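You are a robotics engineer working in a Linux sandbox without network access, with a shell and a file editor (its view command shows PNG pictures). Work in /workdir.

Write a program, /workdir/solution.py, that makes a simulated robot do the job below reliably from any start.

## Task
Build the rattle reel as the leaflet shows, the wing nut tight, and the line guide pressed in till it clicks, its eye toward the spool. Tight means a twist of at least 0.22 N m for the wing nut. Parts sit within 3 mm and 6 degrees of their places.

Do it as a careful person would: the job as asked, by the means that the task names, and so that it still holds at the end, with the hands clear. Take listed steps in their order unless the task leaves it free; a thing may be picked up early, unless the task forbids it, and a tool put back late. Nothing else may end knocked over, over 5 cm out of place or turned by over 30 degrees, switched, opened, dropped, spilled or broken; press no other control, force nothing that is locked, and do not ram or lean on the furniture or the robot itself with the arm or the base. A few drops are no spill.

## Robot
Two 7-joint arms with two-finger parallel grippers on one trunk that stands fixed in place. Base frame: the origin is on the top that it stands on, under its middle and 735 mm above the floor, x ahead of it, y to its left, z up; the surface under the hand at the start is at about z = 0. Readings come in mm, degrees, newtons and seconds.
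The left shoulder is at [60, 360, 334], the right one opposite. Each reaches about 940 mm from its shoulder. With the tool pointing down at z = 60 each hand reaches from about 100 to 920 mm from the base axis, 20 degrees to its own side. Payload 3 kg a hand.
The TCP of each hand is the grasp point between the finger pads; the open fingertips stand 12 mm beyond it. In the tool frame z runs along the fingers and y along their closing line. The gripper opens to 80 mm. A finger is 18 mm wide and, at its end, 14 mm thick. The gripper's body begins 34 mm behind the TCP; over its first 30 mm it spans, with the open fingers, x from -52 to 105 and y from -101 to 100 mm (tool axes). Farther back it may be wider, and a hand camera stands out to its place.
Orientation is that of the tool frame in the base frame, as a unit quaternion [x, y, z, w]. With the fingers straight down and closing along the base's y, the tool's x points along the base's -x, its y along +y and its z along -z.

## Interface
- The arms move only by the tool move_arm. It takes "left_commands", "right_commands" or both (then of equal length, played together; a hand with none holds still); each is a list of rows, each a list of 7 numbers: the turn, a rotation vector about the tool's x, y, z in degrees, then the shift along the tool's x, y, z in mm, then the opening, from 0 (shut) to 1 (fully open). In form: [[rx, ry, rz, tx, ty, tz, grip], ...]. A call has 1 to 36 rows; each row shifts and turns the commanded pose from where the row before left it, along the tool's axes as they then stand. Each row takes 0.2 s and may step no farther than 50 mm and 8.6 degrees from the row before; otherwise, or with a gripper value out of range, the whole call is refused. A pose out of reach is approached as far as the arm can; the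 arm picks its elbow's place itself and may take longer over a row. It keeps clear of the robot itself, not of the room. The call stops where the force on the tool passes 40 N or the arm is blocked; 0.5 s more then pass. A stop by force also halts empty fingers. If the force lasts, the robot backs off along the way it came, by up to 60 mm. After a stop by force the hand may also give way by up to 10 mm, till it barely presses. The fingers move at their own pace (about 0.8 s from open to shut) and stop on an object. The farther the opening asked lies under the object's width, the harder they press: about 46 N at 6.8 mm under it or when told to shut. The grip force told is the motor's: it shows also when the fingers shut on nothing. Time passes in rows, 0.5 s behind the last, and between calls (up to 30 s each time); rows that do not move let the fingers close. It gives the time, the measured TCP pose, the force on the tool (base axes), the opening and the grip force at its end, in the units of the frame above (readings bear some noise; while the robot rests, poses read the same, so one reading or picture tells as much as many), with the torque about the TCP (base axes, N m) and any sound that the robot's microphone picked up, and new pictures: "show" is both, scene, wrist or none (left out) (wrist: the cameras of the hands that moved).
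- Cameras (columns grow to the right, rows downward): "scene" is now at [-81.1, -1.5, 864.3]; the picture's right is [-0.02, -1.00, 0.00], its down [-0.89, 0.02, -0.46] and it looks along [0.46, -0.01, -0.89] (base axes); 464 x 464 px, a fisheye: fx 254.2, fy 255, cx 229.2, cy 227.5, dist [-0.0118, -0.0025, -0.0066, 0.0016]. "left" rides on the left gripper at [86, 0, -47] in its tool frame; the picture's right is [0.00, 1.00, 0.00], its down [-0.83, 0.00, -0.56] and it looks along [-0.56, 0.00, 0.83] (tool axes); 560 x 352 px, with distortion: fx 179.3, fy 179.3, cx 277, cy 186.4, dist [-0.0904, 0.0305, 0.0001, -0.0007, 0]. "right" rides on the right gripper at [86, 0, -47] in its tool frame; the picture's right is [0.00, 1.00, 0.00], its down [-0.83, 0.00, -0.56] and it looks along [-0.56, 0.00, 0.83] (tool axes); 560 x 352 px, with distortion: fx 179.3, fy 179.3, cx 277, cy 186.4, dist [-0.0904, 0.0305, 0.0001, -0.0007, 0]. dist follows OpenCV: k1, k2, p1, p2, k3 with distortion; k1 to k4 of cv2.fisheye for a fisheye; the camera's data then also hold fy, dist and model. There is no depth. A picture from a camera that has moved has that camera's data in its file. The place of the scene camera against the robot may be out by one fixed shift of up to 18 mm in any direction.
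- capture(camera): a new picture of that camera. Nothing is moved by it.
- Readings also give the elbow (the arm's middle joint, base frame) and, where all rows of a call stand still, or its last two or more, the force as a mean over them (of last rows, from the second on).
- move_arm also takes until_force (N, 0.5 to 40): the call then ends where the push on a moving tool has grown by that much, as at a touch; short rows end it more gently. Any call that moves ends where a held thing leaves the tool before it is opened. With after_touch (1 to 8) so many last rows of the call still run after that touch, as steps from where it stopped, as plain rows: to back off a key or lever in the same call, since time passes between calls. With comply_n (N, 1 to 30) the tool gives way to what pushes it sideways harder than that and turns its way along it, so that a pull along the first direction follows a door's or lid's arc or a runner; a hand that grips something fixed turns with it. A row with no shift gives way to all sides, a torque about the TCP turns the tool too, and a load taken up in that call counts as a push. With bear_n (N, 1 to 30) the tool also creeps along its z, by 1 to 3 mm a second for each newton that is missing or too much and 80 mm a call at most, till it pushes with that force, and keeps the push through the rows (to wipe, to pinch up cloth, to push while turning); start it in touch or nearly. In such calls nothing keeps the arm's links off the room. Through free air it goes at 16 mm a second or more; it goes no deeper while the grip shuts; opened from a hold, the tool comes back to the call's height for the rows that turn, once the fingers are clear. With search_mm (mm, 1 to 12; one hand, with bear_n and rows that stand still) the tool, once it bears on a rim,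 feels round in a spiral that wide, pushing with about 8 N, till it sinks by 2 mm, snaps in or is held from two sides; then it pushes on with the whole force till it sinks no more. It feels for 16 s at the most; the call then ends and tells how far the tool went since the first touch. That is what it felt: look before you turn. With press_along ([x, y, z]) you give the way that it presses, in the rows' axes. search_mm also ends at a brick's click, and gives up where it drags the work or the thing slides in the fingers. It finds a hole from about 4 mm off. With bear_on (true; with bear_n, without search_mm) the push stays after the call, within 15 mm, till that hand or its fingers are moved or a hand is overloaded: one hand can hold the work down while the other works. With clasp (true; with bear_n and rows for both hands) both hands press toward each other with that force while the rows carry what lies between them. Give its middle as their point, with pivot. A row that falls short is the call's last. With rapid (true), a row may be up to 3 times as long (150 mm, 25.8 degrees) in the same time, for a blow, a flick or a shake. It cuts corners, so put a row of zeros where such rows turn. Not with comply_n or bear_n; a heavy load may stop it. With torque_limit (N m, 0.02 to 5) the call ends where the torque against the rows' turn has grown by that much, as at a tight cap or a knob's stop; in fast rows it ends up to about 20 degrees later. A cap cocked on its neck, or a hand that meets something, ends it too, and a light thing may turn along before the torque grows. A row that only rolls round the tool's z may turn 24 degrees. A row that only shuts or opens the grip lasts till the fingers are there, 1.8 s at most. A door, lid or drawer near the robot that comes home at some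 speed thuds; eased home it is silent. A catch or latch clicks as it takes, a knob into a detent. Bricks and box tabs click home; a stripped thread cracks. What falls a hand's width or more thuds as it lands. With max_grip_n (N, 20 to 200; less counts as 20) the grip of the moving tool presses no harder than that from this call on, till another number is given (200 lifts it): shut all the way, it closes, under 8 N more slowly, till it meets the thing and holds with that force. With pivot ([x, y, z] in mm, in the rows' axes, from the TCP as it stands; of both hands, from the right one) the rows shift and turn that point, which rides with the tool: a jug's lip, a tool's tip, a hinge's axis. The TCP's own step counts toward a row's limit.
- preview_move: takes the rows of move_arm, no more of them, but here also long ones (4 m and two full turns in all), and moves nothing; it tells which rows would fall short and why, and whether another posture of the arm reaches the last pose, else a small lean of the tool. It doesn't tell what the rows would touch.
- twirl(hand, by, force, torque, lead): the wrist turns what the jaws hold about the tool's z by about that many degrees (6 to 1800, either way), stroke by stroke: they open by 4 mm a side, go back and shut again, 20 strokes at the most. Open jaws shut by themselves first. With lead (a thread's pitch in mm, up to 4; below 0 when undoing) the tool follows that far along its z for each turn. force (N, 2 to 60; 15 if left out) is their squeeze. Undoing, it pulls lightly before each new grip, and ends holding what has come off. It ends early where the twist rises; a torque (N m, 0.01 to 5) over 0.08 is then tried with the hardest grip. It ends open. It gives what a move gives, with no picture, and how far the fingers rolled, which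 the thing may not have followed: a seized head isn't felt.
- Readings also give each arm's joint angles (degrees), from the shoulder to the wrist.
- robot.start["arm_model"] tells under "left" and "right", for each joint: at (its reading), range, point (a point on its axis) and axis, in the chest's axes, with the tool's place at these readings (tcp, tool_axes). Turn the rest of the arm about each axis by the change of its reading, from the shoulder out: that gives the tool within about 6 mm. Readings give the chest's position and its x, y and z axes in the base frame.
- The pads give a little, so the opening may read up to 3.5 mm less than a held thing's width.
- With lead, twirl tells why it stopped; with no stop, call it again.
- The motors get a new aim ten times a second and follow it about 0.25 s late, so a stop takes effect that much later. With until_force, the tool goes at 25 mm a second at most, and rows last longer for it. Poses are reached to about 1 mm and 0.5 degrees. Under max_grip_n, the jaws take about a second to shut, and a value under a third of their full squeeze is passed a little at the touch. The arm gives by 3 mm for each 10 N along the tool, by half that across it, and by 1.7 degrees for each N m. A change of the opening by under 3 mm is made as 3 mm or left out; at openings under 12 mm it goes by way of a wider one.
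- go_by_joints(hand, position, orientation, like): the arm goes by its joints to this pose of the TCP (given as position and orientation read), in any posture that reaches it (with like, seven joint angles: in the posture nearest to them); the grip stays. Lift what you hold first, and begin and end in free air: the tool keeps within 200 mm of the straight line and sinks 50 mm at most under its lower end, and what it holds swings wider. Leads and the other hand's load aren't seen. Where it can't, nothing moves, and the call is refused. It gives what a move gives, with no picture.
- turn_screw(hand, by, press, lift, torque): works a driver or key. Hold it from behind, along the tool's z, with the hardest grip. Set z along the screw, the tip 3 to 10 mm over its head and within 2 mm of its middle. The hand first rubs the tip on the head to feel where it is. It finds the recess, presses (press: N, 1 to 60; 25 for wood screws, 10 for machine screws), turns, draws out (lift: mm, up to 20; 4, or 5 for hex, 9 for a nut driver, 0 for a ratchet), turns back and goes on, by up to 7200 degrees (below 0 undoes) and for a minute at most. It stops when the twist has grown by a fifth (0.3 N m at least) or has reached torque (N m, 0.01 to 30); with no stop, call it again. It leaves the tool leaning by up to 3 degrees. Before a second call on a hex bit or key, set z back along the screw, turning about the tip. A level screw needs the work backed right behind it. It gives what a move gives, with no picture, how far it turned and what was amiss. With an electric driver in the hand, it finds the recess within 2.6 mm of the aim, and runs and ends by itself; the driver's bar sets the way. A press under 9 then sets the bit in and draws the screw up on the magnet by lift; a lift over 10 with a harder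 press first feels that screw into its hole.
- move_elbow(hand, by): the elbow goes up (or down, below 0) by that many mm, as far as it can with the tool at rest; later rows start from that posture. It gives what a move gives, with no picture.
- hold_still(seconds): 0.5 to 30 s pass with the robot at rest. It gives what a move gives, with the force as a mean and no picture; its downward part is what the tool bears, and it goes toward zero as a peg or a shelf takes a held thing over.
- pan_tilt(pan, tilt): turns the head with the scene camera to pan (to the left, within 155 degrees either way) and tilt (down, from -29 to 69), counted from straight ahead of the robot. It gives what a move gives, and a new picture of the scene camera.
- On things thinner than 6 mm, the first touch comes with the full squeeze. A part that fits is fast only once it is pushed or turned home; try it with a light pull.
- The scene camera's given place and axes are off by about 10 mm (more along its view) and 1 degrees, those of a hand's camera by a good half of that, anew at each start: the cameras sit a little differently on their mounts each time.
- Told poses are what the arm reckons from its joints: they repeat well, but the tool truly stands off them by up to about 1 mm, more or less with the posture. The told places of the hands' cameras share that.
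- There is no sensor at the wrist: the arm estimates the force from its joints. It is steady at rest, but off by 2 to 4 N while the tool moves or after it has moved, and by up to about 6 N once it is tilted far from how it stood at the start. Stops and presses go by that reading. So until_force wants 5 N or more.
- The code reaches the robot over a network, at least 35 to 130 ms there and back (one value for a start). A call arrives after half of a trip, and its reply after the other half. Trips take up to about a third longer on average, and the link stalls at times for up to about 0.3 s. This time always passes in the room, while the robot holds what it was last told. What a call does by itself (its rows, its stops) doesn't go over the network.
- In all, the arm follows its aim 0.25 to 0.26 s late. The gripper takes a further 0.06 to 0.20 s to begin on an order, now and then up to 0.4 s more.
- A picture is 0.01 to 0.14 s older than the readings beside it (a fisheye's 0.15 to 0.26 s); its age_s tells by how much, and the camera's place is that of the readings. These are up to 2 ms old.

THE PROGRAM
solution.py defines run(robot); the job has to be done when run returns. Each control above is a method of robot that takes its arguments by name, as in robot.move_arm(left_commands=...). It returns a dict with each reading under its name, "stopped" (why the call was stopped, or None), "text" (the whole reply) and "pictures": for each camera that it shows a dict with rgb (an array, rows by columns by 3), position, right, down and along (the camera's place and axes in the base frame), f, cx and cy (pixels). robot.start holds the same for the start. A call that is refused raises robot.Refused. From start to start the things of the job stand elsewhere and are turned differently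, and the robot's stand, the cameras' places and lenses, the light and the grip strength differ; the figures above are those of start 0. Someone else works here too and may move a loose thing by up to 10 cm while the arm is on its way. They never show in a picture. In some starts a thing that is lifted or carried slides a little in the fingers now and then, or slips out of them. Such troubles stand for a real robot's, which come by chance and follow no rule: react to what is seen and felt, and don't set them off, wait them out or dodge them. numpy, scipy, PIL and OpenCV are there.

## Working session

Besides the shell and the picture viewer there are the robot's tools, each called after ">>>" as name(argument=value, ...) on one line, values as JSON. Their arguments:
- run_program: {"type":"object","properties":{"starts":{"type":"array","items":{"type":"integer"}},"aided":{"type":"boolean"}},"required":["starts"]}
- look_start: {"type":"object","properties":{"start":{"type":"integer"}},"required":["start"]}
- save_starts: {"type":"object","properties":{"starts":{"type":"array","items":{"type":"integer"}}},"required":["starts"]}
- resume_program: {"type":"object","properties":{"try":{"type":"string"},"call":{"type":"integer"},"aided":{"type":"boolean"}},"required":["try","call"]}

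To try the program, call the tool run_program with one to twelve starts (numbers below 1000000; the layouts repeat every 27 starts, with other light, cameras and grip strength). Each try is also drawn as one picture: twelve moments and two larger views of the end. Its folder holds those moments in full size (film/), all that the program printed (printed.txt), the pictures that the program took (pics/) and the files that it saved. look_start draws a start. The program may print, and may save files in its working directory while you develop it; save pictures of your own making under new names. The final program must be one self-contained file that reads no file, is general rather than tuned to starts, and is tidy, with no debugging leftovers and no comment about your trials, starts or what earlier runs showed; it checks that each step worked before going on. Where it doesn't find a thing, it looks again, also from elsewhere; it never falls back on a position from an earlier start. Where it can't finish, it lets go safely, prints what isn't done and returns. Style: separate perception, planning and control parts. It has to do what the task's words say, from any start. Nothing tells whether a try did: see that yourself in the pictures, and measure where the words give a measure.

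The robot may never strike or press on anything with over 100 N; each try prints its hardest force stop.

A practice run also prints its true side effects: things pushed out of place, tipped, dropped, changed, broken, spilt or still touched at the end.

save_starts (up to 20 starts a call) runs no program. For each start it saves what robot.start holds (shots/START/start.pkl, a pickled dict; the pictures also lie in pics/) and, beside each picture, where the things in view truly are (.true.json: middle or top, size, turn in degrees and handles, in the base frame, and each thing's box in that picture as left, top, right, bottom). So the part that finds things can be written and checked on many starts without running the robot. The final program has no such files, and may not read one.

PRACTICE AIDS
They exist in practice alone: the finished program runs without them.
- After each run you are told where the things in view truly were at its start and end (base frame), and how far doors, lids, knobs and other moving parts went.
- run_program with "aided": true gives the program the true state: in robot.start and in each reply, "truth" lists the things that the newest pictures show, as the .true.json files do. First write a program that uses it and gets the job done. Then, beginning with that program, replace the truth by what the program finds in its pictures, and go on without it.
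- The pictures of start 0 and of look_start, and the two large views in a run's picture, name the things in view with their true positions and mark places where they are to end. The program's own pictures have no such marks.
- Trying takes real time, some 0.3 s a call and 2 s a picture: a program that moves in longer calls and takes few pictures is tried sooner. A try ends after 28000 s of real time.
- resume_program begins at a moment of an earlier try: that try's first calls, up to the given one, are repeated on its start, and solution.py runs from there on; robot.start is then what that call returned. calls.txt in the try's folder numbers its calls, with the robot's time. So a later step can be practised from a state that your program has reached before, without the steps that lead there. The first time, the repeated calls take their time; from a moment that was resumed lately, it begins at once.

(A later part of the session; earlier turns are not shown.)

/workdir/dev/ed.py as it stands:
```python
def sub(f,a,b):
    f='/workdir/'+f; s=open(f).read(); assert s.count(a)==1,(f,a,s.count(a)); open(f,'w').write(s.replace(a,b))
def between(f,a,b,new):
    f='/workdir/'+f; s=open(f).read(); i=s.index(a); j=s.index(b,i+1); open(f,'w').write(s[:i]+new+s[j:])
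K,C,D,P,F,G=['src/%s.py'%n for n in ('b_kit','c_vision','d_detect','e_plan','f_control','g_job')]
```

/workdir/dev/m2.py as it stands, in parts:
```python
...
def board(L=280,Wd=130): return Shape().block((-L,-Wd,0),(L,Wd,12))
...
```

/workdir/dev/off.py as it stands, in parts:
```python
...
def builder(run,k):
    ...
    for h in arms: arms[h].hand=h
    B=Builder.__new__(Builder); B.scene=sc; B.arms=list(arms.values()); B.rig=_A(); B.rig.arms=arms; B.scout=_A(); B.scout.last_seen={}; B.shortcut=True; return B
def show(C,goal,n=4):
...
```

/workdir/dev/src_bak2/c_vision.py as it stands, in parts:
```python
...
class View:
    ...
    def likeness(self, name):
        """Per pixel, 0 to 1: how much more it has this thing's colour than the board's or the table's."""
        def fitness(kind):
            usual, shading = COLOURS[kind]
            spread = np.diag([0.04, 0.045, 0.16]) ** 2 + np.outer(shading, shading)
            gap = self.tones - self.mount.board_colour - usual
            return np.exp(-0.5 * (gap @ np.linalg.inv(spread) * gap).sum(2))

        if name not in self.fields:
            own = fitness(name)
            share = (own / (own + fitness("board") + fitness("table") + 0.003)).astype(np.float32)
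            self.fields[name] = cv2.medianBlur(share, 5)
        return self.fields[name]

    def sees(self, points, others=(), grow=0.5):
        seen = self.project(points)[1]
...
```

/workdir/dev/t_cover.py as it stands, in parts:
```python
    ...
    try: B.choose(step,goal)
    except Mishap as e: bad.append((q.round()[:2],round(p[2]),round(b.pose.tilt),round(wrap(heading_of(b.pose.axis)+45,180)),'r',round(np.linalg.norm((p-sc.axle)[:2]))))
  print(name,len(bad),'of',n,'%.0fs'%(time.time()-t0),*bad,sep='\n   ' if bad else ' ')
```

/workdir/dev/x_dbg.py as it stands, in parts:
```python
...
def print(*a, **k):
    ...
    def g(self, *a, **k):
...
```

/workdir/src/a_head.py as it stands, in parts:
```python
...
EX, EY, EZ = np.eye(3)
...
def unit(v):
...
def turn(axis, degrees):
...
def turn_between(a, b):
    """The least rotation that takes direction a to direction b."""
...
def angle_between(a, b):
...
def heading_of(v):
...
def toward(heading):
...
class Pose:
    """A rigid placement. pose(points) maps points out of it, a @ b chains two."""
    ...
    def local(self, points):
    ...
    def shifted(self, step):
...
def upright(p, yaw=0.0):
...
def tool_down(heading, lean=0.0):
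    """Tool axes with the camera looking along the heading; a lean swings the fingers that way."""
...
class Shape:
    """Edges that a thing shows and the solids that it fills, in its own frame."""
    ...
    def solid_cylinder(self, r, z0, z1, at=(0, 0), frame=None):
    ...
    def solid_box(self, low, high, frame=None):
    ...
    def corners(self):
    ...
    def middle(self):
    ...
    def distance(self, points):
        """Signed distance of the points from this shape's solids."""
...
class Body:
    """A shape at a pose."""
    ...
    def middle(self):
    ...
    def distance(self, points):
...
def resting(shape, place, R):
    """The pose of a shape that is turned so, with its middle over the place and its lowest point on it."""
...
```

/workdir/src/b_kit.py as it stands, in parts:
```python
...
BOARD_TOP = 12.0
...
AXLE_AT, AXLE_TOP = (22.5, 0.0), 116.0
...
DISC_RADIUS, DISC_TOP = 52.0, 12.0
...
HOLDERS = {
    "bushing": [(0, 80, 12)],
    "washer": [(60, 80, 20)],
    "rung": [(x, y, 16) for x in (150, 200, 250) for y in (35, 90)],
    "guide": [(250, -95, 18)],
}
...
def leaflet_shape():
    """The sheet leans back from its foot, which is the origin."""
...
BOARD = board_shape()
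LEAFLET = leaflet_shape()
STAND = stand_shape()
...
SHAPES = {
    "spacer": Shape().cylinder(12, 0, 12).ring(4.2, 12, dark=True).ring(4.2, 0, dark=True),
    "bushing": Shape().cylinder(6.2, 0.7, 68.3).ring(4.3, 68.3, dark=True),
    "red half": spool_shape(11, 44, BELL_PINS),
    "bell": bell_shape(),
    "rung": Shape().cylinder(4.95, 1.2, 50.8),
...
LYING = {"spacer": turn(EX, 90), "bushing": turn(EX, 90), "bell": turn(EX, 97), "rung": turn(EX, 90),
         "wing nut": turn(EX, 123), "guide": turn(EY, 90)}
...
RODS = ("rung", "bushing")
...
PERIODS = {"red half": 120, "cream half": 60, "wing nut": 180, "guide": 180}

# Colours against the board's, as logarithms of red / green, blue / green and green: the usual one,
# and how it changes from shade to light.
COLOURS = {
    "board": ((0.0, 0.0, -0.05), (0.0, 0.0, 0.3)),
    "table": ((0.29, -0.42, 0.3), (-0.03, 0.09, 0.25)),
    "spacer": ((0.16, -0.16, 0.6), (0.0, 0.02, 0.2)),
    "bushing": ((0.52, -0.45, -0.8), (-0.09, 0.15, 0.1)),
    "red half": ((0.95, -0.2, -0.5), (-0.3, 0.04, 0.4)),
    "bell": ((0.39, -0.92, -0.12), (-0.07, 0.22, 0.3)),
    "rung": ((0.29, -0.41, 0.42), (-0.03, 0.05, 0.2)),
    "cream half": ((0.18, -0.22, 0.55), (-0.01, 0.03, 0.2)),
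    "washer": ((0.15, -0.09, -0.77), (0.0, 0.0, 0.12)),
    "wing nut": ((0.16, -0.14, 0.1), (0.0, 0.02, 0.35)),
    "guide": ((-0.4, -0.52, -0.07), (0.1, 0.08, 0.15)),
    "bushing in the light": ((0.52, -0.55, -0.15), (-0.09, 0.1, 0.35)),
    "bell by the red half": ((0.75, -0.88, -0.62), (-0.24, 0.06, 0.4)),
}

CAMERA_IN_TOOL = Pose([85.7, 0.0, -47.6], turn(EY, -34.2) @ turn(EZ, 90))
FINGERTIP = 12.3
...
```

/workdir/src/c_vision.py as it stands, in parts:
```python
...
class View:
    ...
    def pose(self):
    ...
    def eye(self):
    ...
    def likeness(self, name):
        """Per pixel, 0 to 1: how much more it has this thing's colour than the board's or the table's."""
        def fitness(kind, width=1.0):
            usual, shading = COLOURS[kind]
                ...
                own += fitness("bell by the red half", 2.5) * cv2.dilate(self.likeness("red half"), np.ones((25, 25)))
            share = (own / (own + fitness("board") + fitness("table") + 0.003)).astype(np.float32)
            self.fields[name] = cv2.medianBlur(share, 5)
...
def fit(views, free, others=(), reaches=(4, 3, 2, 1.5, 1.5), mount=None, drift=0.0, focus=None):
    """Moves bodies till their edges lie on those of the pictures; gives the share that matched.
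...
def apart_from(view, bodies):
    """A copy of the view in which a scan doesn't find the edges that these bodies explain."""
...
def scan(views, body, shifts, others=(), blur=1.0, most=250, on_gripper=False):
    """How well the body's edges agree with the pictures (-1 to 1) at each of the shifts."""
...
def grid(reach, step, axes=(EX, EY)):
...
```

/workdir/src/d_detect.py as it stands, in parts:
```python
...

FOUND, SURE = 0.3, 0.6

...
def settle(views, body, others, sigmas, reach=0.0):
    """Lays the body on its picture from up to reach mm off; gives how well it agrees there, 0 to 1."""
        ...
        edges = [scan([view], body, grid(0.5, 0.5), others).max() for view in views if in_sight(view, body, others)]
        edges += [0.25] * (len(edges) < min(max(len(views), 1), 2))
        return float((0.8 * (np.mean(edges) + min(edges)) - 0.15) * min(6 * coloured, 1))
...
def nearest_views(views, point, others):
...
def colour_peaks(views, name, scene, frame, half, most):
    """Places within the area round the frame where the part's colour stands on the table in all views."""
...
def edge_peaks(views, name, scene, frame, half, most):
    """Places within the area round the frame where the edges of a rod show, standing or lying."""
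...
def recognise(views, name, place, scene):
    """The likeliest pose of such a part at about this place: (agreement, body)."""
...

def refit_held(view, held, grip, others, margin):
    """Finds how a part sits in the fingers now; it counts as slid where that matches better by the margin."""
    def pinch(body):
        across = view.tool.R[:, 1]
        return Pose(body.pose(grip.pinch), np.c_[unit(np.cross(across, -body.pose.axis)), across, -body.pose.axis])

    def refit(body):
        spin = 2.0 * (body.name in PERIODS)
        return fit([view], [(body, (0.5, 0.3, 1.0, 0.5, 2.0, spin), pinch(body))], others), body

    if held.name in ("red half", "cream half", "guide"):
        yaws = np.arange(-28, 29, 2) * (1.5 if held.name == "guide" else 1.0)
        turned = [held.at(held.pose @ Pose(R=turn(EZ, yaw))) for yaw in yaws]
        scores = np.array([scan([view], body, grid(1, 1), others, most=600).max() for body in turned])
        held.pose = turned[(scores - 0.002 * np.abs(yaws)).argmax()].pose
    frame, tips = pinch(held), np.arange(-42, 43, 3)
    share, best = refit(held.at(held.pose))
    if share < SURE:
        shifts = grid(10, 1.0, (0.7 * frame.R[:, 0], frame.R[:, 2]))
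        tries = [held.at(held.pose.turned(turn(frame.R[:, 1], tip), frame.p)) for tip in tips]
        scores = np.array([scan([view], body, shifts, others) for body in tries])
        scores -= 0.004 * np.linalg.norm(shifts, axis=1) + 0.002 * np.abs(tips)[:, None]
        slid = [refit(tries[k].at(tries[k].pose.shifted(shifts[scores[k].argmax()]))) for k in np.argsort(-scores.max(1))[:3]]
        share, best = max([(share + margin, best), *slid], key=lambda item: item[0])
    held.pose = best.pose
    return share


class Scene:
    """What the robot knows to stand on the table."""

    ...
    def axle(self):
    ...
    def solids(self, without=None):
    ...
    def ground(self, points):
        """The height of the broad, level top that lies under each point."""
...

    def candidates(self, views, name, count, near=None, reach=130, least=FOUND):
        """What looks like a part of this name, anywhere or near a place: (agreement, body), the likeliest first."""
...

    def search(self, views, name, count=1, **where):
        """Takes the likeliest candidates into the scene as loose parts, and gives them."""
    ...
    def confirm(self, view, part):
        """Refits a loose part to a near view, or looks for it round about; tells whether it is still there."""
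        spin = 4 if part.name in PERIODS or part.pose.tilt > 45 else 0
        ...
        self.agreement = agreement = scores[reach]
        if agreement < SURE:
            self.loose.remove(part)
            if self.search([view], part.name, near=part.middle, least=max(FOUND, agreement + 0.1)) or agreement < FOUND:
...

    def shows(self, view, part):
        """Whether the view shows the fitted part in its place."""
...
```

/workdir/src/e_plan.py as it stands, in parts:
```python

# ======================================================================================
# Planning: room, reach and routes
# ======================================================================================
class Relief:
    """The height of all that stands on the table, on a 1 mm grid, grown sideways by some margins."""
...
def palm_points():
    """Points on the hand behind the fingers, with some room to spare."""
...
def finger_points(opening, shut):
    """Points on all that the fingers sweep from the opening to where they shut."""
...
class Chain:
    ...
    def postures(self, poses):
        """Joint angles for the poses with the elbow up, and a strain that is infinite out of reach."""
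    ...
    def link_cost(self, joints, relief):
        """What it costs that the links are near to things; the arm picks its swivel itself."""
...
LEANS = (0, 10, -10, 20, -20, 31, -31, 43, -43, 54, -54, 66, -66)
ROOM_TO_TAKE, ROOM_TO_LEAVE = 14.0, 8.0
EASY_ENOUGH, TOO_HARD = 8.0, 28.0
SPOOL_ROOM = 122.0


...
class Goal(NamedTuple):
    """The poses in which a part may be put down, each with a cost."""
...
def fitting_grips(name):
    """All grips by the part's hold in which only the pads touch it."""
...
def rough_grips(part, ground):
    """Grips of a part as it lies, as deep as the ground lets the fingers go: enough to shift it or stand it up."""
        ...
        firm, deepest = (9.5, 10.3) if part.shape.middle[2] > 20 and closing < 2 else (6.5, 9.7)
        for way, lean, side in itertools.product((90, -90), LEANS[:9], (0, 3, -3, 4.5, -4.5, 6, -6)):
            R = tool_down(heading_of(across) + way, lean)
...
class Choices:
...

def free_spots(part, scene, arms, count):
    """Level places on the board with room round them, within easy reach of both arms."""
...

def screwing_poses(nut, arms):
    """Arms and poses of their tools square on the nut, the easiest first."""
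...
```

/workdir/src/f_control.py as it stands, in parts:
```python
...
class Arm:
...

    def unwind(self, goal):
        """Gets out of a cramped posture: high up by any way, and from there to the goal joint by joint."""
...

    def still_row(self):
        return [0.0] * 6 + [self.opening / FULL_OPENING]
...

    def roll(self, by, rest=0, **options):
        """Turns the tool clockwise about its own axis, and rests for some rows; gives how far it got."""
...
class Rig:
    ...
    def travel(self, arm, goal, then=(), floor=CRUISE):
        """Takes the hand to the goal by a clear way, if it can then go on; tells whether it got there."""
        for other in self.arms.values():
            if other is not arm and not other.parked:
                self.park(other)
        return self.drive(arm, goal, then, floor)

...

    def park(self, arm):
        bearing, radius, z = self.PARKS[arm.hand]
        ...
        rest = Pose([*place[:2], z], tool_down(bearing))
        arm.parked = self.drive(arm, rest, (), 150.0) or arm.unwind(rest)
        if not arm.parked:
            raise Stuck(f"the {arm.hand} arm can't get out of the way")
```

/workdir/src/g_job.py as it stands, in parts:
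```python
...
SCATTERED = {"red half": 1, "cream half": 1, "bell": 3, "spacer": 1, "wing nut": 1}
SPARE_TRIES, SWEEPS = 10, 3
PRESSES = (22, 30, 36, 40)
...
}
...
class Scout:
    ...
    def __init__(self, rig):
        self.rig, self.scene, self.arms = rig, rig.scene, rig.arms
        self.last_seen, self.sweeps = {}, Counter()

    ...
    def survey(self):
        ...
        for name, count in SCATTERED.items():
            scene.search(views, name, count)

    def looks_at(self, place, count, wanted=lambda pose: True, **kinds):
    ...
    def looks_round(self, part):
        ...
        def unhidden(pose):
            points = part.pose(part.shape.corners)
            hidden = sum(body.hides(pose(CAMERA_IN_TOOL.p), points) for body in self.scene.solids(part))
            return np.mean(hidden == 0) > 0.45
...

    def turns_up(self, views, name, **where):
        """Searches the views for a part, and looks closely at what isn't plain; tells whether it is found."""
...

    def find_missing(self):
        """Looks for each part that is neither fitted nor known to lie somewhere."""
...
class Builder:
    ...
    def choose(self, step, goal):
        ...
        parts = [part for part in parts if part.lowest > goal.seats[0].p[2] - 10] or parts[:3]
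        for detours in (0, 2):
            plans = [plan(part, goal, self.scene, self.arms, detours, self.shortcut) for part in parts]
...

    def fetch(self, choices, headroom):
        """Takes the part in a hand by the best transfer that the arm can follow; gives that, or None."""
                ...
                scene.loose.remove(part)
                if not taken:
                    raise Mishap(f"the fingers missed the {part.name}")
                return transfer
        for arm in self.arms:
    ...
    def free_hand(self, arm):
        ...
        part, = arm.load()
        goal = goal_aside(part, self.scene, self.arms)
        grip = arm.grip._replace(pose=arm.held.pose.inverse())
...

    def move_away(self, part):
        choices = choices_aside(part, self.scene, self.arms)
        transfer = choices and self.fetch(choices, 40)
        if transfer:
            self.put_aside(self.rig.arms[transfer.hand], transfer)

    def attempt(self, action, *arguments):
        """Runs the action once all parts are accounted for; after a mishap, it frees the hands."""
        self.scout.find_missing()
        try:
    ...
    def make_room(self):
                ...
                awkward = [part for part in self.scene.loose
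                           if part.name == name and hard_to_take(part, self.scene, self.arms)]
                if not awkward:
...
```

View /tmp/o.png

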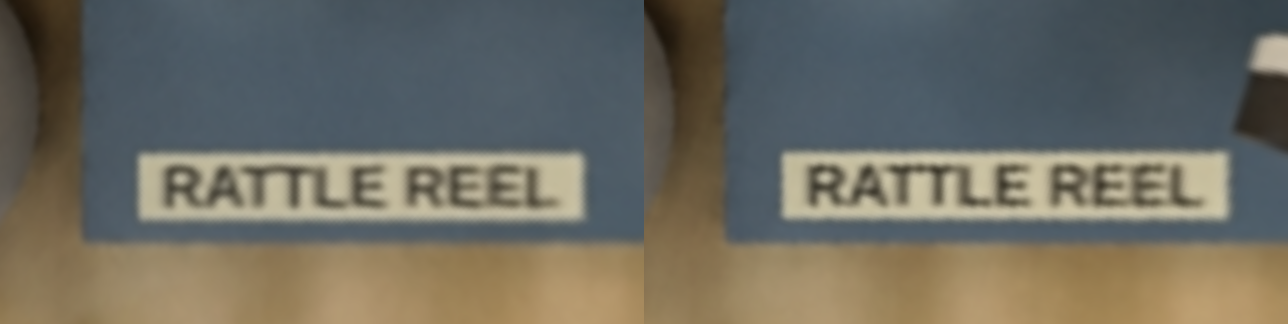

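```bash
cd /workdir; cp -r src dev/src_bak3; cat > /tmp/e.py <<'EOF'
import sys; sys.path.insert(0,'dev')
from ed import *
# ---- kit
between(K,"# Colours against the board's","CAMERA_IN_TOOL","""# Colours against the board's, as logarithms of red / green, blue / green and green: the usual one,
# how it changes from shade to light, and how much it varies. Glossy things take on the colours round them.
COLOURS = {
    "board": [((0.0, 0.0, -0.05), (0.0, 0.0, 0.3), 1.0)],
    "table": [((0.29, -0.42, 0.3), (-0.03, 0.09, 0.25), 1.0)],
    "spacer": [((0.16, -0.16, 0.6), (0.0, 0.02, 0.2), 1.0)],
    "bushing": [((0.52, -0.45, -0.8), (-0.09, 0.15, 0.1), 1.0), ((0.52, -0.55, -0.15), (-0.09, 0.1, 0.35), 1.5)],
    "red half": [((0.95, -0.2, -0.5), (-0.3, 0.04, 0.4), 1.0)],
    "bell": [((0.39, -0.92, -0.12), (-0.07, 0.22, 0.3), 1.0)],
    "bell by the red half": [((0.75, -0.88, -0.62), (-0.24, 0.06, 0.4), 2.5)],
    "rung": [((0.29, -0.41, 0.42), (-0.03, 0.05, 0.2), 1.0)],
    "cream half": [((0.18, -0.22, 0.55), (-0.01, 0.03, 0.2), 1.0)],
    "washer": [((0.15, -0.09, -0.77), (0.0, 0.0, 0.12), 1.0)],
    "wing nut": [((0.16, -0.14, 0.1), (0.0, 0.02, 0.35), 1.0), ((0.26, -0.29, -0.14), (-0.02, 0.03, 0.15), 0.8)],
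    "guide": [((-0.4, -0.52, -0.07), (0.1, 0.08, 0.15), 1.0)],
}

""")
sub(K,"LEAFLET = leaflet_shape()","LABEL = Shape().solid_box((-265, -134.5, 0), (-155, -118.5, BOARD_TOP + 1))\nLEAFLET = leaflet_shape()")
between(C,"        def fitness(kind, width=1.0):","            share = (own",'''        def fitness(kind):
            total = 0.0
            for usual, shading, width in COLOURS[kind]:
                spread = np.diag([0.04 * width, 0.045 * width, 0.16]) ** 2 + np.outer(shading, shading)
                gap = self.tones - self.mount.board_colour - usual
                total += np.exp(-0.5 * (gap @ np.linalg.inv(spread) * gap).sum(2))
            return total

        if name not in self.fields:
            own = fitness(name)
            if name == "bell":
                own += fitness("bell by the red half") * cv2.dilate(self.likeness("red half"), np.ones((25, 25)))
''')
# ---- detect
sub(D,"FOUND, SURE = 0.3, 0.6","# How well a shape has to agree with its picture.\nGONE, FOUND, PLAIN, SURE = 0.18, 0.3, 0.5, 0.6")
sub(D,"edges += [0.25] * (len(edges) < min(max(len(views), 1), 2))","edges += [0.25] * (len(edges) < 2)")
between(D,"def refit_held","class Scene",'''def refit_held(view, held, grip, others, margin):
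    """Finds how a part sits in the fingers now; it counts as slid where that matches better by the margin."""
    def pinch(body):
        across = view.tool.R[:, 1]
        return Pose(body.pose(grip.pinch), np.c_[unit(np.cross(across, -body.pose.axis)), across, -body.pose.axis])

    def refit(body):
        if body.name in ("red half", "cream half", "guide"):
            yaws = np.arange(-28, 29, 2) * (1.5 if body.name == "guide" else 1.0)
            turned = [body.at(body.pose @ Pose(R=turn(EZ, yaw))) for yaw in yaws]
            scores = np.array([scan([view], other, grid(1, 1), others, most=600).max() for other in turned])
            body = turned[(scores - 0.002 * np.abs(yaws)).argmax()]
        spin = 2.0 * (body.name in PERIODS)
        return fit([view], [(body, (0.5, 0.3, 1.0, 0.5, 2.0, spin), pinch(body))], others), body

    frame, tips = pinch(held), np.arange(-42, 43, 3)
    share, best = refit(held.at(held.pose))
    if share < SURE:
        shifts = grid(10, 1.0, (0.7 * frame.R[:, 0], frame.R[:, 2]))
        tries = [held.at(held.pose.turned(turn(frame.R[:, 1], tip), frame.p)) for tip in tips]
        scores = np.array([scan([view], body, shifts, others) for body in tries])
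        scores -= 0.004 * np.linalg.norm(shifts, axis=1) + 0.002 * np.abs(tips)[:, None]
        likeliest = np.argsort(-scores.max(1))[:3]
        slid = [refit(tries[k].at(tries[k].pose.shifted(shifts[scores[k].argmax()]))) for k in likeliest]
        share, best = max([(share + margin, best), *slid], key=lambda item: item[0])
    held.pose = best.pose
    return share


''')
between(D,"    def candidates","    def search",'''    def doubt(self, body):
        """How much less a find counts on the board's printed label, or where a look or a pinch found nothing."""
        on_label = LABEL.distance(self.board.pose.local(body.middle[None]))[0] < 16
        return 0.15 * (on_label + sum(np.linalg.norm(body.middle - spot) < 12 for spot in self.empty_spots))

    def in_holder(self, part):
        return any(np.linalg.norm(self.board.pose(at) - part.pose.p) < 4 for at in HOLDERS.get(part.name, ()))

    def candidates(self, views, name, count, near=None, reach=130, least=FOUND):
        """What looks like a part of this name, anywhere or near a place: (agreement, body), the likeliest first."""
        frame, half = (self.board.pose, self.AREA) if near is None else (Pose(near), (reach, reach))
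        places = list(colour_peaks(views, name, self, frame, half, count + 3))
        if name in RODS:
            views = [apart_from(view, self.solids()) for view in views]
            places += edge_peaks(views, name, self, frame, half, count + 3)
        found = [recognise(views, name, place, self) for place in places]
        for at in HOLDERS.get(name, ()):
            body = Body(SHAPES[name], self.board.pose @ Pose(at), name)
            seeing = nearest_views(views, body.middle + 8 * EZ, self.solids())
            found.append((settle(seeing, body, self.solids(), (1, 1, 0.5, 0.7, 0.7, 3)) + 0.1, body))
        found, taken = [(agreement - self.doubt(body), body) for agreement, body in found], []
        self.found = found
        for agreement, body in sorted(found, key=lambda item: -item[0]):
            known = self.loose + [other for _, other in taken]
            if agreement > least and all(np.linalg.norm(body.middle - other.middle) > 12 for other in known):
                taken.append((agreement, body))
                if body.pose.tilt < 3.5:
                    body.pose = body.pose.turned(turn_between(body.pose.axis, EZ), body.middle)
        return taken[:count]

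''')
between(D,"        if agreement < SURE:\n            self.loose.remove(part)","    def shows",'''        if agreement < PLAIN and not self.in_holder(part):
            self.loose.remove(part)
            better = self.search([view], part.name, near=part.middle, reach=32, least=max(FOUND, agreement + 0.1))
            if better or agreement < GONE:
                return False
            self.loose.append(part)
        if agreement > GONE:
            part.pose = tries[reach].pose
        return True

''')
sub(D,'"""Refits a loose part to a near view, or looks for it round about; tells whether it is still there."""','"""Refits a loose part to a near view; tells whether it may still be there, which a pinch then settles."""')
# ---- plan
between(P,"def free_spots","def screwing_poses",'''def crowding(spot, relief):
    """What it costs that things stand round the spot."""
    return max(relief.rise(spot + 110 * ROUND_ABOUT)[0] - 35, 0) / 60


def free_spots(part, scene, arms, count):
    """Level places on the board with room round them, within easy reach of both arms."""
    relief = Relief(scene.solids(without=part))
    spots = scene.board.pose(grid(120, 10, (2 * EX, EY)))
    spots[:, 2] = scene.ground(spots)
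    foot = np.hypot(*part.shape.corners[:, :2].T).max()
    base, room = (0.5 * foot, foot + 2) if foot > 30 else (foot + 5, part.shape.radius + 12)
    spots = np.array([spot for spot in spots
                      if np.linalg.norm(spot - part.middle) > 40 and spot[2] < BOARD_TOP + 3
                      and np.linalg.norm((spot - scene.axle)[:2]) > SPOOL_ROOM
                      and np.ptp(scene.ground(spot + base * ROUND_ABOUT)) < 1
                      and relief.rise(spot + room * ROUND_ABOUT)[2] < 1]).reshape(-1, 3)
    if not len(spots):
        return []
    costs = np.array([crowding(spot, relief) for spot in spots])
    for other in scene.loose:
        costs += 0.5 * (other is not part) * (np.linalg.norm(spots - other.middle, axis=1) < 55 + other.shape.radius)
    for arm in arms:
        poses = [Pose(spot + 70 * EZ, tool_down(heading_of(spot - arm.chain.shoulder))) for spot in spots]
        costs += np.minimum(arm.chain.postures(poses)[1], 3)
    chosen = []
    for spot in spots[np.argsort(costs)]:
        if len(chosen) < count and all(np.linalg.norm(spot - other) > 55 for other in chosen):
            chosen.append(spot)
    return chosen


def goal_aside(part, scene, arms, may_lie=True, held=False):
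    """Places to put a part down for a new grip: on its foot, or tipped so little that it drops onto it."""
    stances, fall = [(np.eye(3), 0.0)], 3.0
    if part.pose.tilt > 45 and part.name in LYING:
        stances += [(LYING[part.name], 11.0)] * may_lie + [(turn(EX, 180), 0.0)] * (part.name in RODS)
        if part.shape.middle[2] < 12:
            stances, fall = stances + [(turn(EX, tilt), (tilt / 26) ** 3) for tilt in (12, 26, 36)], 36.0
    if held:
        stances, fall = stances + [(part.pose.R, 12.0)], 36.0
    spots = free_spots(part, scene, arms, 8)
    stances = [(turn(EZ, yaw) @ R, cost) for R, cost in stances for yaw in range(0, 360, 30)]
    return Goal([resting(part.shape, spot, R) for spot in spots for R, _ in stances],
                [0.15 * k + cost for k in range(len(spots)) for _, cost in stances], fall, fall_cost=0.1)


def landed(part, seat):
    """The pose in which a part comes to rest that is let go in this seat."""
    return seat if 45 < seat.tilt < 135 else upright([*seat.p[:2], part.at(seat).lowest], seat.yaw)


def trouble_to_take(part, scene, arms):
    """What it will cost to take the part for fitting from where it lies, once the spool stands on the axle."""
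    spool = Body(Shape().solid_cylinder(DISC_RADIUS, 0, AXLE_TOP), Pose(scene.axle))
    relief = Relief([spool, *(body for body in scene.solids(without=part) if body.name != "red half")])
    grips = fitting_grips(part.name)
    costs = efforts(grips, [part.pose], arms, relief, ROOM_TO_TAKE)[1][:, :, 0] + [grip.cost for grip in grips]
    return np.inf if part.pose.tilt > 45 else costs.min()


def detour(part, scene, arms, will_do, moves=2, limit=TOO_HARD):
    """Choices that put the part aside, by any grip, to where it will do after so many moves at most; or None."""
    goal, start = goal_aside(part, scene, arms, may_lie=moves > 1), part.pose
    grips = fitting_grips(part.name) + rough_grips(part, scene.ground(part.middle[None])[0])
    choices = Choices(part, goal, scene, arms, grips, most=40) if goal.seats else None
    for _ in range(8):
        transfer = choices and choices.best()
        if not transfer or transfer.cost > limit:
            break
        part.pose = landed(part, transfer.seat)
        onward = will_do() or part.pose.tilt > 45 and detour(part, scene, arms, will_do, moves - 1)
        part.pose = start
        if onward:
            return choices
        choices.avoid(transfer.seat)
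    return None


def plan(part, goal, scene, arms, roundabout, shortcut):
    """Choices that take the part to the goal, or else aside to where it can be taken from; or None."""
    def direct():
        return Choices(part, goal, scene, arms, fitting_grips(part.name))

    choices, aside = direct(), None
    best = choices.best() if shortcut else None
    if roundabout and not (best and best.cost < EASY_ENOUGH):
        aside = detour(part, scene, arms, lambda: direct().best(), limit=best.cost - 2 if best else TOO_HARD)
    return aside or (choices if best else None)


def shoves(part, scene, arms, length=55):
    """Arms, and poses from and to which their shut fingers push the part into the open; the best first."""
    around, with_part = Relief(scene.solids(without=part)), Relief(scene.solids())
    fingers, floor = finger_points(0, 0), np.array([*part.middle[:2], part.lowest])
    backs, steps, found = np.arange(12, 60, 3)[:, None], np.linspace(0, 1, 12)[:, None], []
    for heading in range(0, 360, 20):
        way = toward(heading)
        if around.rise(floor + 2 * EZ + way * (8 + length * steps), 1) > 0:
            continue
        end = floor + length * way
        gain = crowding(end, around) + max(around.rise(end + 36 * ROUND_ABOUT)[0], 0) / 10
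        gain += max(SPOOL_ROOM + 30 - np.linalg.norm((end - scene.axle)[:2]), 0) / 30
        for twist, lean in itertools.product(range(0, 360, 45), LEANS[:7]):
            R = tool_down(heading + twist, lean)
            tool = Pose(floor + EZ - R @ [0, 0, FINGERTIP] + 9 * abs(R[2, 0]) * EZ, R)
            room = with_part.rise(tool(fingers) - (backs * way)[:, None], 1) < 0
            if room.any():
                back = backs[room.argmax(), 0]
                path = (way * (length * steps - back))[:, None]
                if max(around.rise(tool(fingers) + path, 0).max(), around.rise(tool(palm_points()) + path, 1).max()) < 0:
                    cost = gain + abs(lean) / 30 + 0.7 * (twist % 90 > 0) + back / 30
                    found.append((cost, tool.shifted(-back * way), tool.shifted((length - back) * way)))
    ranked = []
    for arm in arms if found else ():
        joints, strain = arm.chain.postures([pose for _, *ends in found for pose in ends])
        ease = (2 * strain + arm.chain.link_cost(joints, around)).reshape(-1, 2).max(1)
        ranked += [(cost + extra, arm, start, end) for (cost, start, end), extra in zip(found, ease)]
    return [item[1:] for item in sorted(ranked, key=lambda item: item[0]) if item[0] < TOO_HARD]


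''')
sub(P,"SPOOL_ROOM = 122.0","SPOOL_ROOM = 122.0\nROUND_ABOUT = np.array([r * toward(a) for r in np.linspace(0, 1, 6) for a in range(0, 360, 20)])")
sub(P,"EASY_ENOUGH, TOO_HARD = 8.0, 28.0","AWKWARD, EASY_ENOUGH, TOO_HARD = 4.0, 8.0, 28.0")
sub(P,'''# ======================================================================================
# Planning: grips''','''def escapes(start, cloud, relief):
    """Clear ways from the start to high above the table that begin with a step to one side; the shortest first."""
    for reach, rise, heading in itertools.product((40, 120, 250), (120, 60, 30, 0), range(0, 360, 45)):
        lifted = start.shifted(rise * EZ)
        if relief.rise(lifted(cloud) + np.linspace(0, reach, 30)[:, None, None] * toward(heading), 2).max() < -3:
            aside = lifted.shifted(reach * toward(heading))
            yield [lifted, aside, aside.shifted(max(300 - aside.p[2], 0) * EZ)]


# ======================================================================================
# Planning: grips''')
# ---- control
between(F,"    def unwind","    def still_row",'''    def go_by_joints(self, goal):
        """Goes to the goal joint by joint, with the elbow up; tells whether it got there."""
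        try:
            self.read(self.robot.go_by_joints(
                hand=self.hand, position=goal.p.tolist(), like=self.chain.postures([goal])[0][0].tolist(),
                orientation=Rotation.from_matrix(goal.R).as_quat().tolist()))
        except self.robot.Refused:
            return False
        self.aim = self.pose
        return not self.reply["stopped"]

''')
sub(F,"    def roll(self",'''    def shove(self, start, end):
        """Comes down with the shut fingers, and pushes what lies before them as far as it goes easily."""
        if self.lower(start) < 2.5:
            self.move([end], step=5.0, until_force=8)
            self.move([self.aim.shifted(4 * unit(start.p - end.p))])
        self.rise(70, 20.0)

    def roll(self''')
sub(F,'''        """Takes the hand to the goal by a clear way, if it can then go on; tells whether it got there."""
''','''        """Takes the hand to the goal by a clear way, if it can then go on and back up; tells whether it got there."""
''')
sub(F,"        return self.drive(arm, goal, then, floor)","        return self.drive(arm, goal, [*then, goal.shifted(max(170 - goal.p[2], 1) * EZ)], floor)")
sub(F,'''        arm.parked = self.drive(arm, rest, (), 150.0) or arm.unwind(rest)
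''','''        arm.parked = self.drive(arm, rest, (), 150.0) or self.unwind(arm, rest)
''')
sub(F,"    def park(self, arm):",'''    def unwind(self, arm, goal):
        """Gets an arm out of a cramped posture: high up by any way, and from there to the goal."""
        for way in escapes(arm.aim, arm.cloud(), Relief(self.scene.solids())):
            if arm.can_follow(way):
                return arm.move(way) and (arm.go_by_joints(goal) or self.drive(arm, goal, (), 150.0))
        return False

    def park(self, arm):''')
# ---- job
sub(G,'''            scene.search(views, name, count)
''','''            self.turns_up(views, name, count)
''')
between(G,"    def turns_up","    def find_missing",'''    def turns_up(self, views, name, count=1, **where):
        """Searches the views for so many parts, and looks closely at what isn't plain; tells whether all are found."""
        scene, least = self.scene, 0.55 if name in RODS else 0.35
        for agreement, part in scene.candidates(views, name, count + 1, **where):
            if agreement > PLAIN and name not in RODS:
                scene.loose.append(part)
            elif not scene.search(list(self.looks_round(part)), name, near=part.middle, reach=32, least=least):
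                scene.empty_spots.append(part.middle)
                continue
            count -= 1
            if count == 0:
                return True
        return False

    def find_near(self, name, spot):
        views = list(self.looks_at(np.array([*spot[:2], 60.0]), 3))
        return self.turns_up(views, name, near=spot, reach=180, least=0.35)

    def find(self, name):
        """Looks for a part round where it was last seen, then from the lookouts, then spot by spot."""
        if self.failures[name] >= FRUITLESS_SEARCHES:
            raise Stuck(f"the {name} is nowhere to be seen")
        if not (name in self.last_seen and self.find_near(name, self.last_seen[name])
                or self.turns_up([view for hand in LOOKOUTS for view in self.look_out(hand)], name)
                or any(self.find_near(name, spot) for spot in self.scene.board.pose(SEARCH_SPOTS))):
            self.failures[name] += 1
            self.scene.empty_spots.clear()

''')
sub(G,"self.last_seen, self.sweeps = {}, Counter()","self.last_seen, self.failures = {}, Counter()")
sub(G,"SPARE_TRIES, SWEEPS = 10, 3","SPARE_TRIES, FRUITLESS_SEARCHES = 14, 3")
between(G,"        for detours in (0, 2):","    def fetch",'''        for roundabout in (False, True):
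            plans = [plan(part, goal, self.scene, self.arms, roundabout, self.shortcut) for part in parts]
            choices = min(filter(None, plans), key=lambda choices: choices.best().cost, default=None)
            if choices and (roundabout or choices.best().cost < EASY_ENOUGH):
                return choices
        if parts and self.shortcut:
            self.shove(parts[0])
        self.shortcut = True
        raise Mishap(f"no {step.name} lies where a hand can take it")

    def shove(self, part):
        """Pushes a part out of a place where it can't be taken, and leaves it to be looked for again."""
        self.scout.last_seen[part.name] = part.middle
        for arm, start, end in shoves(part, self.scene, self.arms)[:20]:
            arm.opening = 0.0
            if self.rig.travel(arm, start.shifted(max(part.highest + 32 - start.p[2], 60) * EZ), [start, end]):
                self.rig.look(arm, part.middle)
                arm.shove(start, end)
                self.scout.last_seen[part.name] = part.middle + end.p - start.p
                break
        self.scene.loose.remove(part)

''')
sub(G,'''                if not taken:
''','''                if not taken:
                    scene.empty_spots.append(part.middle)
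''')
sub(G,"goal = goal_aside(part, self.scene, self.arms)","goal = goal_aside(part, self.scene, self.arms, held=True)")
between(G,"    def move_away","    def attempt",'''    def move_away(self, part):
        """Puts a part where it is clearly easier to take."""
        limit = max(trouble_to_take(part, self.scene, self.arms) - 2, AWKWARD)
        choices = detour(part, self.scene, self.arms, lambda: trouble_to_take(part, self.scene, self.arms) < limit)
        transfer = choices and self.fetch(choices, 40)
        if transfer:
            self.put_aside(self.rig.arms[transfer.hand], transfer)

''')
sub(G,"hard_to_take(part, self.scene, self.arms)]","trouble_to_take(part, self.scene, self.arms) > AWKWARD]")
EOF
python3 /tmp/e.py; sed -i "s/^hook(Arm, 'unwind'.*/hook(Rig, 'unwind', lambda rig, r, b, arm, g: print('  UNWIND', arm.hand, r))\nhook(Arm, 'shove', lambda arm, r, b, s, e: print('  SHOVE', arm.hand, s.p, e.p, s.axis))/" dev/x_dbg.py
sed -i 's/B.shortcut=True; return B/B.shortcut=True; B.shove=lambda part: setattr(B,"shoved",shoves(part,sc,B.arms)); return B/' dev/off.py
sed -i "s/'r',round(np.linalg.norm((p-sc.axle)\[:2\]))))/'r',round(np.linalg.norm((p-sc.axle)[:2])),'shoves',len(B.shoved),[(round(wrap(heading_of(e.p-s.p)+45))) for a,s,e in B.shoved[:1]]))/" dev/t_cover.py
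(PARTS="rung bushing washer" python3 -c "import sys,os;sys.path.insert(0,'dev');exec(open('dev/t_cover.py').read())" > /tmp/a.txt 2>&1 &) ; PARTS="guide bell wing nut spacer" python3 -c "import sys,os;sys.path.insert(0,'dev');exec(open('dev/t_cover.py').read())" | tr -d '\n' | sed 's/(array/\n&/g'; sleep 70; cat /tmp/a.txt | tr -d '\n' | sed 's/(array/\n&/g'
```

```text
guide   3   of   16   70s   
(array([105.,  54.]), 12, 90, 61, 'r', 129, 'shoves', 21, [105])   
(array([-15.,  16.]), 12, 90, -13, 'r', 72, 'shoves', 0, [])   
(array([14., 99.]), 12, 90, -53, 'r', 145, 'shoves', 4, [-175])bell   3   of   16   35s   
(array([   3., -128.]), 12, 97, 10, 'r', 85, 'shoves', 8, [-55])   
(array([260.,  67.]), 12, 97, 66, 'r', 263, 'shoves', 0, [])   
(array([232.,   7.]), 12, 97, -17, 'r', 217, 'shoves', 4, [5])wing nut   6   of   16   24s   
(array([-120.,   93.]), 12, 123, 3, 'r', 199, 'shoves', 228, [-155])   
(array([103.,  33.]), 12, 123, -76, 'r', 113, 'shoves', 36, [105])   
(array([-15.,  73.]), 12, 123, 36, 'r', 124, 'shoves', 0, [])   
(array([-119.,  -17.]), 12, 123, -71, 'r', 144, 'shoves', 183, [-115])   
(array([15., 61.]), 12, 123, -67, 'r', 106, 'shoves', 0, [])   
(array([-97.,  53.]), 12, 123, 56, 'r', 154, 'shoves', 289, [165])spacer   4   of   16   30s   
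(array([-50.,  80.]), 12, 90, -14, 'r', 144, 'shoves', 0, [])   
(array([-82.,  89.]), 12, 90, 71, 'r', 169, 'shoves', 10, [-155])   
(array([ 17., -93.]), 12, 90, -67, 'r', 48, 'shoves', 0, [])   
(array([132.,  -1.]), 12, 90, 78, 'r', 118, 'shoves', 0, [])rung   2   of   16   113s   
(array([-138., -115.]), 12, 90, 16, 'r', 175, 'shoves', 566, [105])   
(array([-138.,   51.]), 12, 90, -39, 'r', 187, 'shoves', 142, [-75])bushing   4   of   16   61s   
(array([-29.,  14.]), 12, 90, -26, 'r', 78, 'shoves', 53, [-175])   
(array([ 21., 105.]), 12, 90, -29, 'r', 150, 'shoves', 18, [-175])   
(array([ 16., 105.]), 12, 90, -23, 'r', 150, 'shoves', 11, [-175])   
(array([189., -13.]), 12, 90, -49, 'r', 170, 'shoves', 8, [-15])washer   2   of   16   24s   
(array([  97., -114.]), 12, 0, 45, 'r', 102, 'shoves', 64, [-95])   
(array([ -42., -106.]), 12, 0, 45, 'r', 88, 'shoves', 0, [])
```

```bash
cd /workdir; cat > dev/t.py <<'EOF'
from off import *
for name,k,q,hd in (('wing nut',14,(-120,93),3),('wing nut',14,(-97,53),56),('wing nut',14,(-119,-17),-71),('rung',8,(-138,-115),16),('rung',8,(-138,51),-39),('washer',13,(97,-114),0),('bell',4,(3,-128),10)):
    B=builder('037_start7',k); sc=B.scene; step=[s for s in STEPS if s.name==name][0]
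    sc.loose=[b for b in sc.loose if b.name!=name]; p=sc.board.pose([*q,12])
    R=LYING.get(name,np.eye(3)); R=turn(EZ,hd-45-heading_of(R[:,2]))@R
    b=Body(SHAPES[name],resting(SHAPES[name],p,R),name); sc.loose.append(b)
    goal=B.goal_of(step); print(name,q,hd,[(o.name,sc.board.pose.local(o.middle).round()[:2]) for o in sc.loose if np.linalg.norm(o.middle-p)<130 and o is not b])
    rg=fitting_grips(name)+rough_grips(b,12); relief=Relief(sc.solids(b))
    ax,c,_=efforts(rg,[b.pose],B.arms,relief,ROOM_TO_TAKE); c=c[:,:,0]+[g.cost for g in rg]
    leans=np.array([round(angle_between((b.pose@g.pose).axis,-EZ)) for g in rg]); W=np.array([g.width for g in rg])
    print('   ',{(int(l),float(w)):float(c[:,(leans==l)&(W==w)].min().round(1)) for l,w in sorted(set(zip(leans,W))) if np.isfinite(c[:,(leans==l)&(W==w)].min())})
    G=goal_aside(b,sc,B.arms); C=Choices(b,G,sc,B.arms,rg,most=40); show(C,goal,2)
    if name=='wing nut' and q[0]==-120:
        print(len(rg),[(g.width,round(angle_between((b.pose@g.pose).axis,-EZ))) for g in rough_grips(b,12)][::8])
EOF
python3 -c "import sys;sys.path.insert(0,'dev');exec(open('dev/t.py').read())"
```

```text
wing nut (-120, 93) 3 []
    {}
  none
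410 [(40.7, 0), (40.7, 10), (40.7, 20), (40.7, 0), (40.7, 10), (40.7, 20)]
wing nut (-97, 53) 56 []
    {}
  none
wing nut (-119, -17) -71 []
    {}
  none
rung (-138, -115) 16 []
    {(0, 9.9): 2.0, (0, 50.0): 8.5, (10, 9.9): 2.4, (10, 50.0): 13.9, (20, 9.9): 3.3, (20, 50.0): 25.7, (31, 9.9): 4.2, (31, 50.0): 14.2, (43, 50.0): 15.2}
   aside left c13.0 pick hd -29 [ 0.  0. -1.] place [ 387. -343.   25.] hd -30 [ 0.  0. -1.] tilt 90
   aside left c13.4 pick hd 151 [-0.  0. -1.] place [ 368. -332.   25.] hd -30 [ 0.  0. -1.] tilt 90
rung (-138, 51) -39 [('cream half', array([-207.,   27.])), ('wing nut', array([-99.,  60.]))]
    {(0, 50.0): 8.6, (10, 50.0): 11.2, (20, 50.0): 12.6, (31, 50.0): 15.5}
   aside left c19.7 pick hd 6 [-0.  0. -1.] place [ 379. -340.   25.] hd -60 [ 0. -0. -1.] tilt 90
   aside left c19.8 pick hd -174 [-0.  0. -1.] place [ 376. -335.   25.] hd -60 [-0. -0. -1.] tilt 90
washer (97, -114) 0 []
    {}
  none
bell (3, -128) 10 []
    {(10, 17.8): 18.7, (20, 16.0): 17.0, (20, 17.8): 55.5, (31, 17.8): 96.4}
  none
```

```bash
cd /workdir; cat > dev/t.py <<'EOF'
from off import *
for name,k,q,hd in (('rung',8,(-138,-115),16),):
    B=builder('037_start7',k); sc=B.scene; step=[s for s in STEPS if s.name==name][0]
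    sc.loose=[b for b in sc.loose if b.name!=name]; p=sc.board.pose([*q,12])
    R=LYING.get(name,np.eye(3)); R=turn(EZ,hd-45-heading_of(R[:,2]))@R
    b=Body(SHAPES[name],resting(SHAPES[name],p,R),name); sc.loose.append(b)
    goal=B.goal_of(step); print([(o.name,sc.board.pose.local(o.middle).round()[:2]) for o in sc.loose])
    print('spots',[sc.board.pose.local(s).round()[:2] for s in free_spots(b,sc,B.arms,8)])
    def ch(may): return Choices(b,goal_aside(b,sc,B.arms,may),sc,B.arms,fitting_grips(name)+rough_grips(b,12),most=40)
    C=ch(True); start=b.pose
    for i in range(8):
        T=C.best(); b.pose=landed(b,T.seat); print(' T',T.hand,round(T.cost,1),sc.board.pose.local(b.middle).round(),round(heading_of(b.pose.axis)+45))
        C2=ch(False); leans=np.array([round(angle_between((b.pose@g.pose).axis,-EZ)) for g in C2.grips])
        print('    ',{int(l):(C2.picks[:,leans==l].min(1).round(1).tolist(),C2.places[:,leans==l].min((1,2)).round(1).tolist()) for l in np.unique(leans) if l>20}); show(C2,goal,1)
        b.pose=start; C.avoid(T.seat)
EOF
python3 -c "import sys;sys.path.insert(0,'dev');exec(open('dev/t.py').read())"
```

```text
[('washer', array([60., 80.])), ('guide', array([250., -95.])), ('cream half', array([-207.,   27.])), ('wing nut', array([-99.,  60.])), ('rung', array([-138., -115.]))]
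spots [array([160., -80.]), array([-160.,  110.]), array([-240.,  120.]), array([-140.,  -70.]), array([ 120., -120.]), array([-180., -120.]), array([-240., -120.])]
 T left 13.0 [160. -80.  17.] 15
     {31: ([5.8, 6.6], [inf, inf])}
  none
 T left 13.2 [160. -80.  17.] -45
     {31: ([inf, 5.8], [inf, inf])}
  none
 T left 13.3 [160. -80.  17.] 225
     {31: ([inf, 14.3], [inf, inf])}
  none
 T left 13.5 [160. -80.  17.] 135
     {31: ([inf, 5.1], [inf, inf])}
  none
 T left 13.5 [-140.  -70.   17.] 15
     {31: ([4.3, 7.1], [inf, inf])}
  none
 T left 13.6 [-140.  -70.   17.] -45
     {31: ([13.7, 6.5], [inf, inf])}
  none
 T left 13.7 [ 120. -120.   17.] -15
     {31: ([inf, 5.4], [0.8, 0.3]), 43: ([inf, 5.5], [1.9, 2.8])}
   aside right c5.8 pick hd 120 [-0.26  0.45 -0.86] place [ 387. -332.   48.] hd 30 [-0.74 -0.43 -0.52] tilt 0
 T left 13.8 [-160.  110.   17.] 225
     {31: ([6.0, 6.5], [inf, inf])}
  none
```

```bash
cd /workdir; cat > /tmp/e.py <<'EOF'
import sys; sys.path.insert(0,'dev')
from ed import *
sub(P,"itertools.product((90, -90), LEANS[:9], (0, 3, -3, 4.5, -4.5, 6, -6))","itertools.product((90, -90), (*LEANS[:9], 25, -25), (0, 3, -3, 4.5, -4.5, 6, -6))")
sub(P,"    for _ in range(8):\n        transfer = choices and","    for _ in range(12):\n        transfer = choices and")
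EOF
python3 /tmp/e.py; python3 -c "import sys;sys.path.insert(0,'dev');exec(open('dev/t.py').read())" | cut -c1-150
```

```text
[('washer', array([60., 80.])), ('guide', array([250., -95.])), ('cream half', array([-207.,   27.])), ('wing nut', array([-99.,  60.])), ('rung', arr
spots [array([160., -80.]), array([-160.,  110.]), array([-240.,  120.]), array([-140.,  -70.]), array([ 120., -120.]), array([-180., -120.]), array([
 T left 13.0 [160. -80.  17.] 15
     {25: ([4.9, 4.6], [1.9, 1.0]), 31: ([5.8, 6.6], [inf, inf])}
   aside right c6.1 pick hd 150 [-0.37  0.21 -0.91] place [ 357. -389.   48.] hd -120 [ 0.45  0.78 -0.42] tilt 0
 T left 13.2 [160. -80.  17.] -45
     {25: ([inf, 5.1], [inf, 2.6]), 31: ([inf, 5.8], [inf, inf])}
   aside right c9.1 pick hd 90 [ 0.    0.42 -0.91] place [ 357. -389.   37.] hd -120 [ 0.45  0.78 -0.42] tilt 0
 T left 13.3 [160. -80.  17.] 225
     {25: ([inf, 13.8], [inf, inf]), 31: ([inf, 14.3], [inf, inf])}
  none
 T left 13.5 [160. -80.  17.] 135
     {25: ([inf, 4.4], [inf, 2.6]), 31: ([inf, 5.1], [inf, inf])}
   aside right c9.1 pick hd 90 [ 0.    0.42 -0.91] place [ 357. -389.   37.] hd -120 [ 0.45  0.78 -0.42] tilt 180
 T left 13.5 [-140.  -70.   17.] 15
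     {25: ([3.7, 19.5], [inf, inf]), 31: ([4.3, 7.1], [inf, inf])}
  none
 T left 13.6 [-140.  -70.   17.] -45
     {25: ([13.0, 5.7], [inf, inf]), 31: ([13.7, 6.5], [inf, inf])}
  none
 T left 13.7 [ 120. -120.   17.] -15
     {25: ([inf, 5.4], [1.8, 1.3]), 31: ([inf, 5.4], [0.8, 0.3]), 43: ([inf, 5.5], [1.9, 2.8])}
   aside right c5.8 pick hd 120 [-0.26  0.45 -0.86] place [ 387. -332.   48.] hd 30 [-0.74 -0.43 -0.52] tilt 0
 T left 13.8 [-160.  110.   17.] 225
     {25: ([3.8, 4.3], [inf, inf]), 31: ([6.0, 6.5], [inf, inf])}
  none
```

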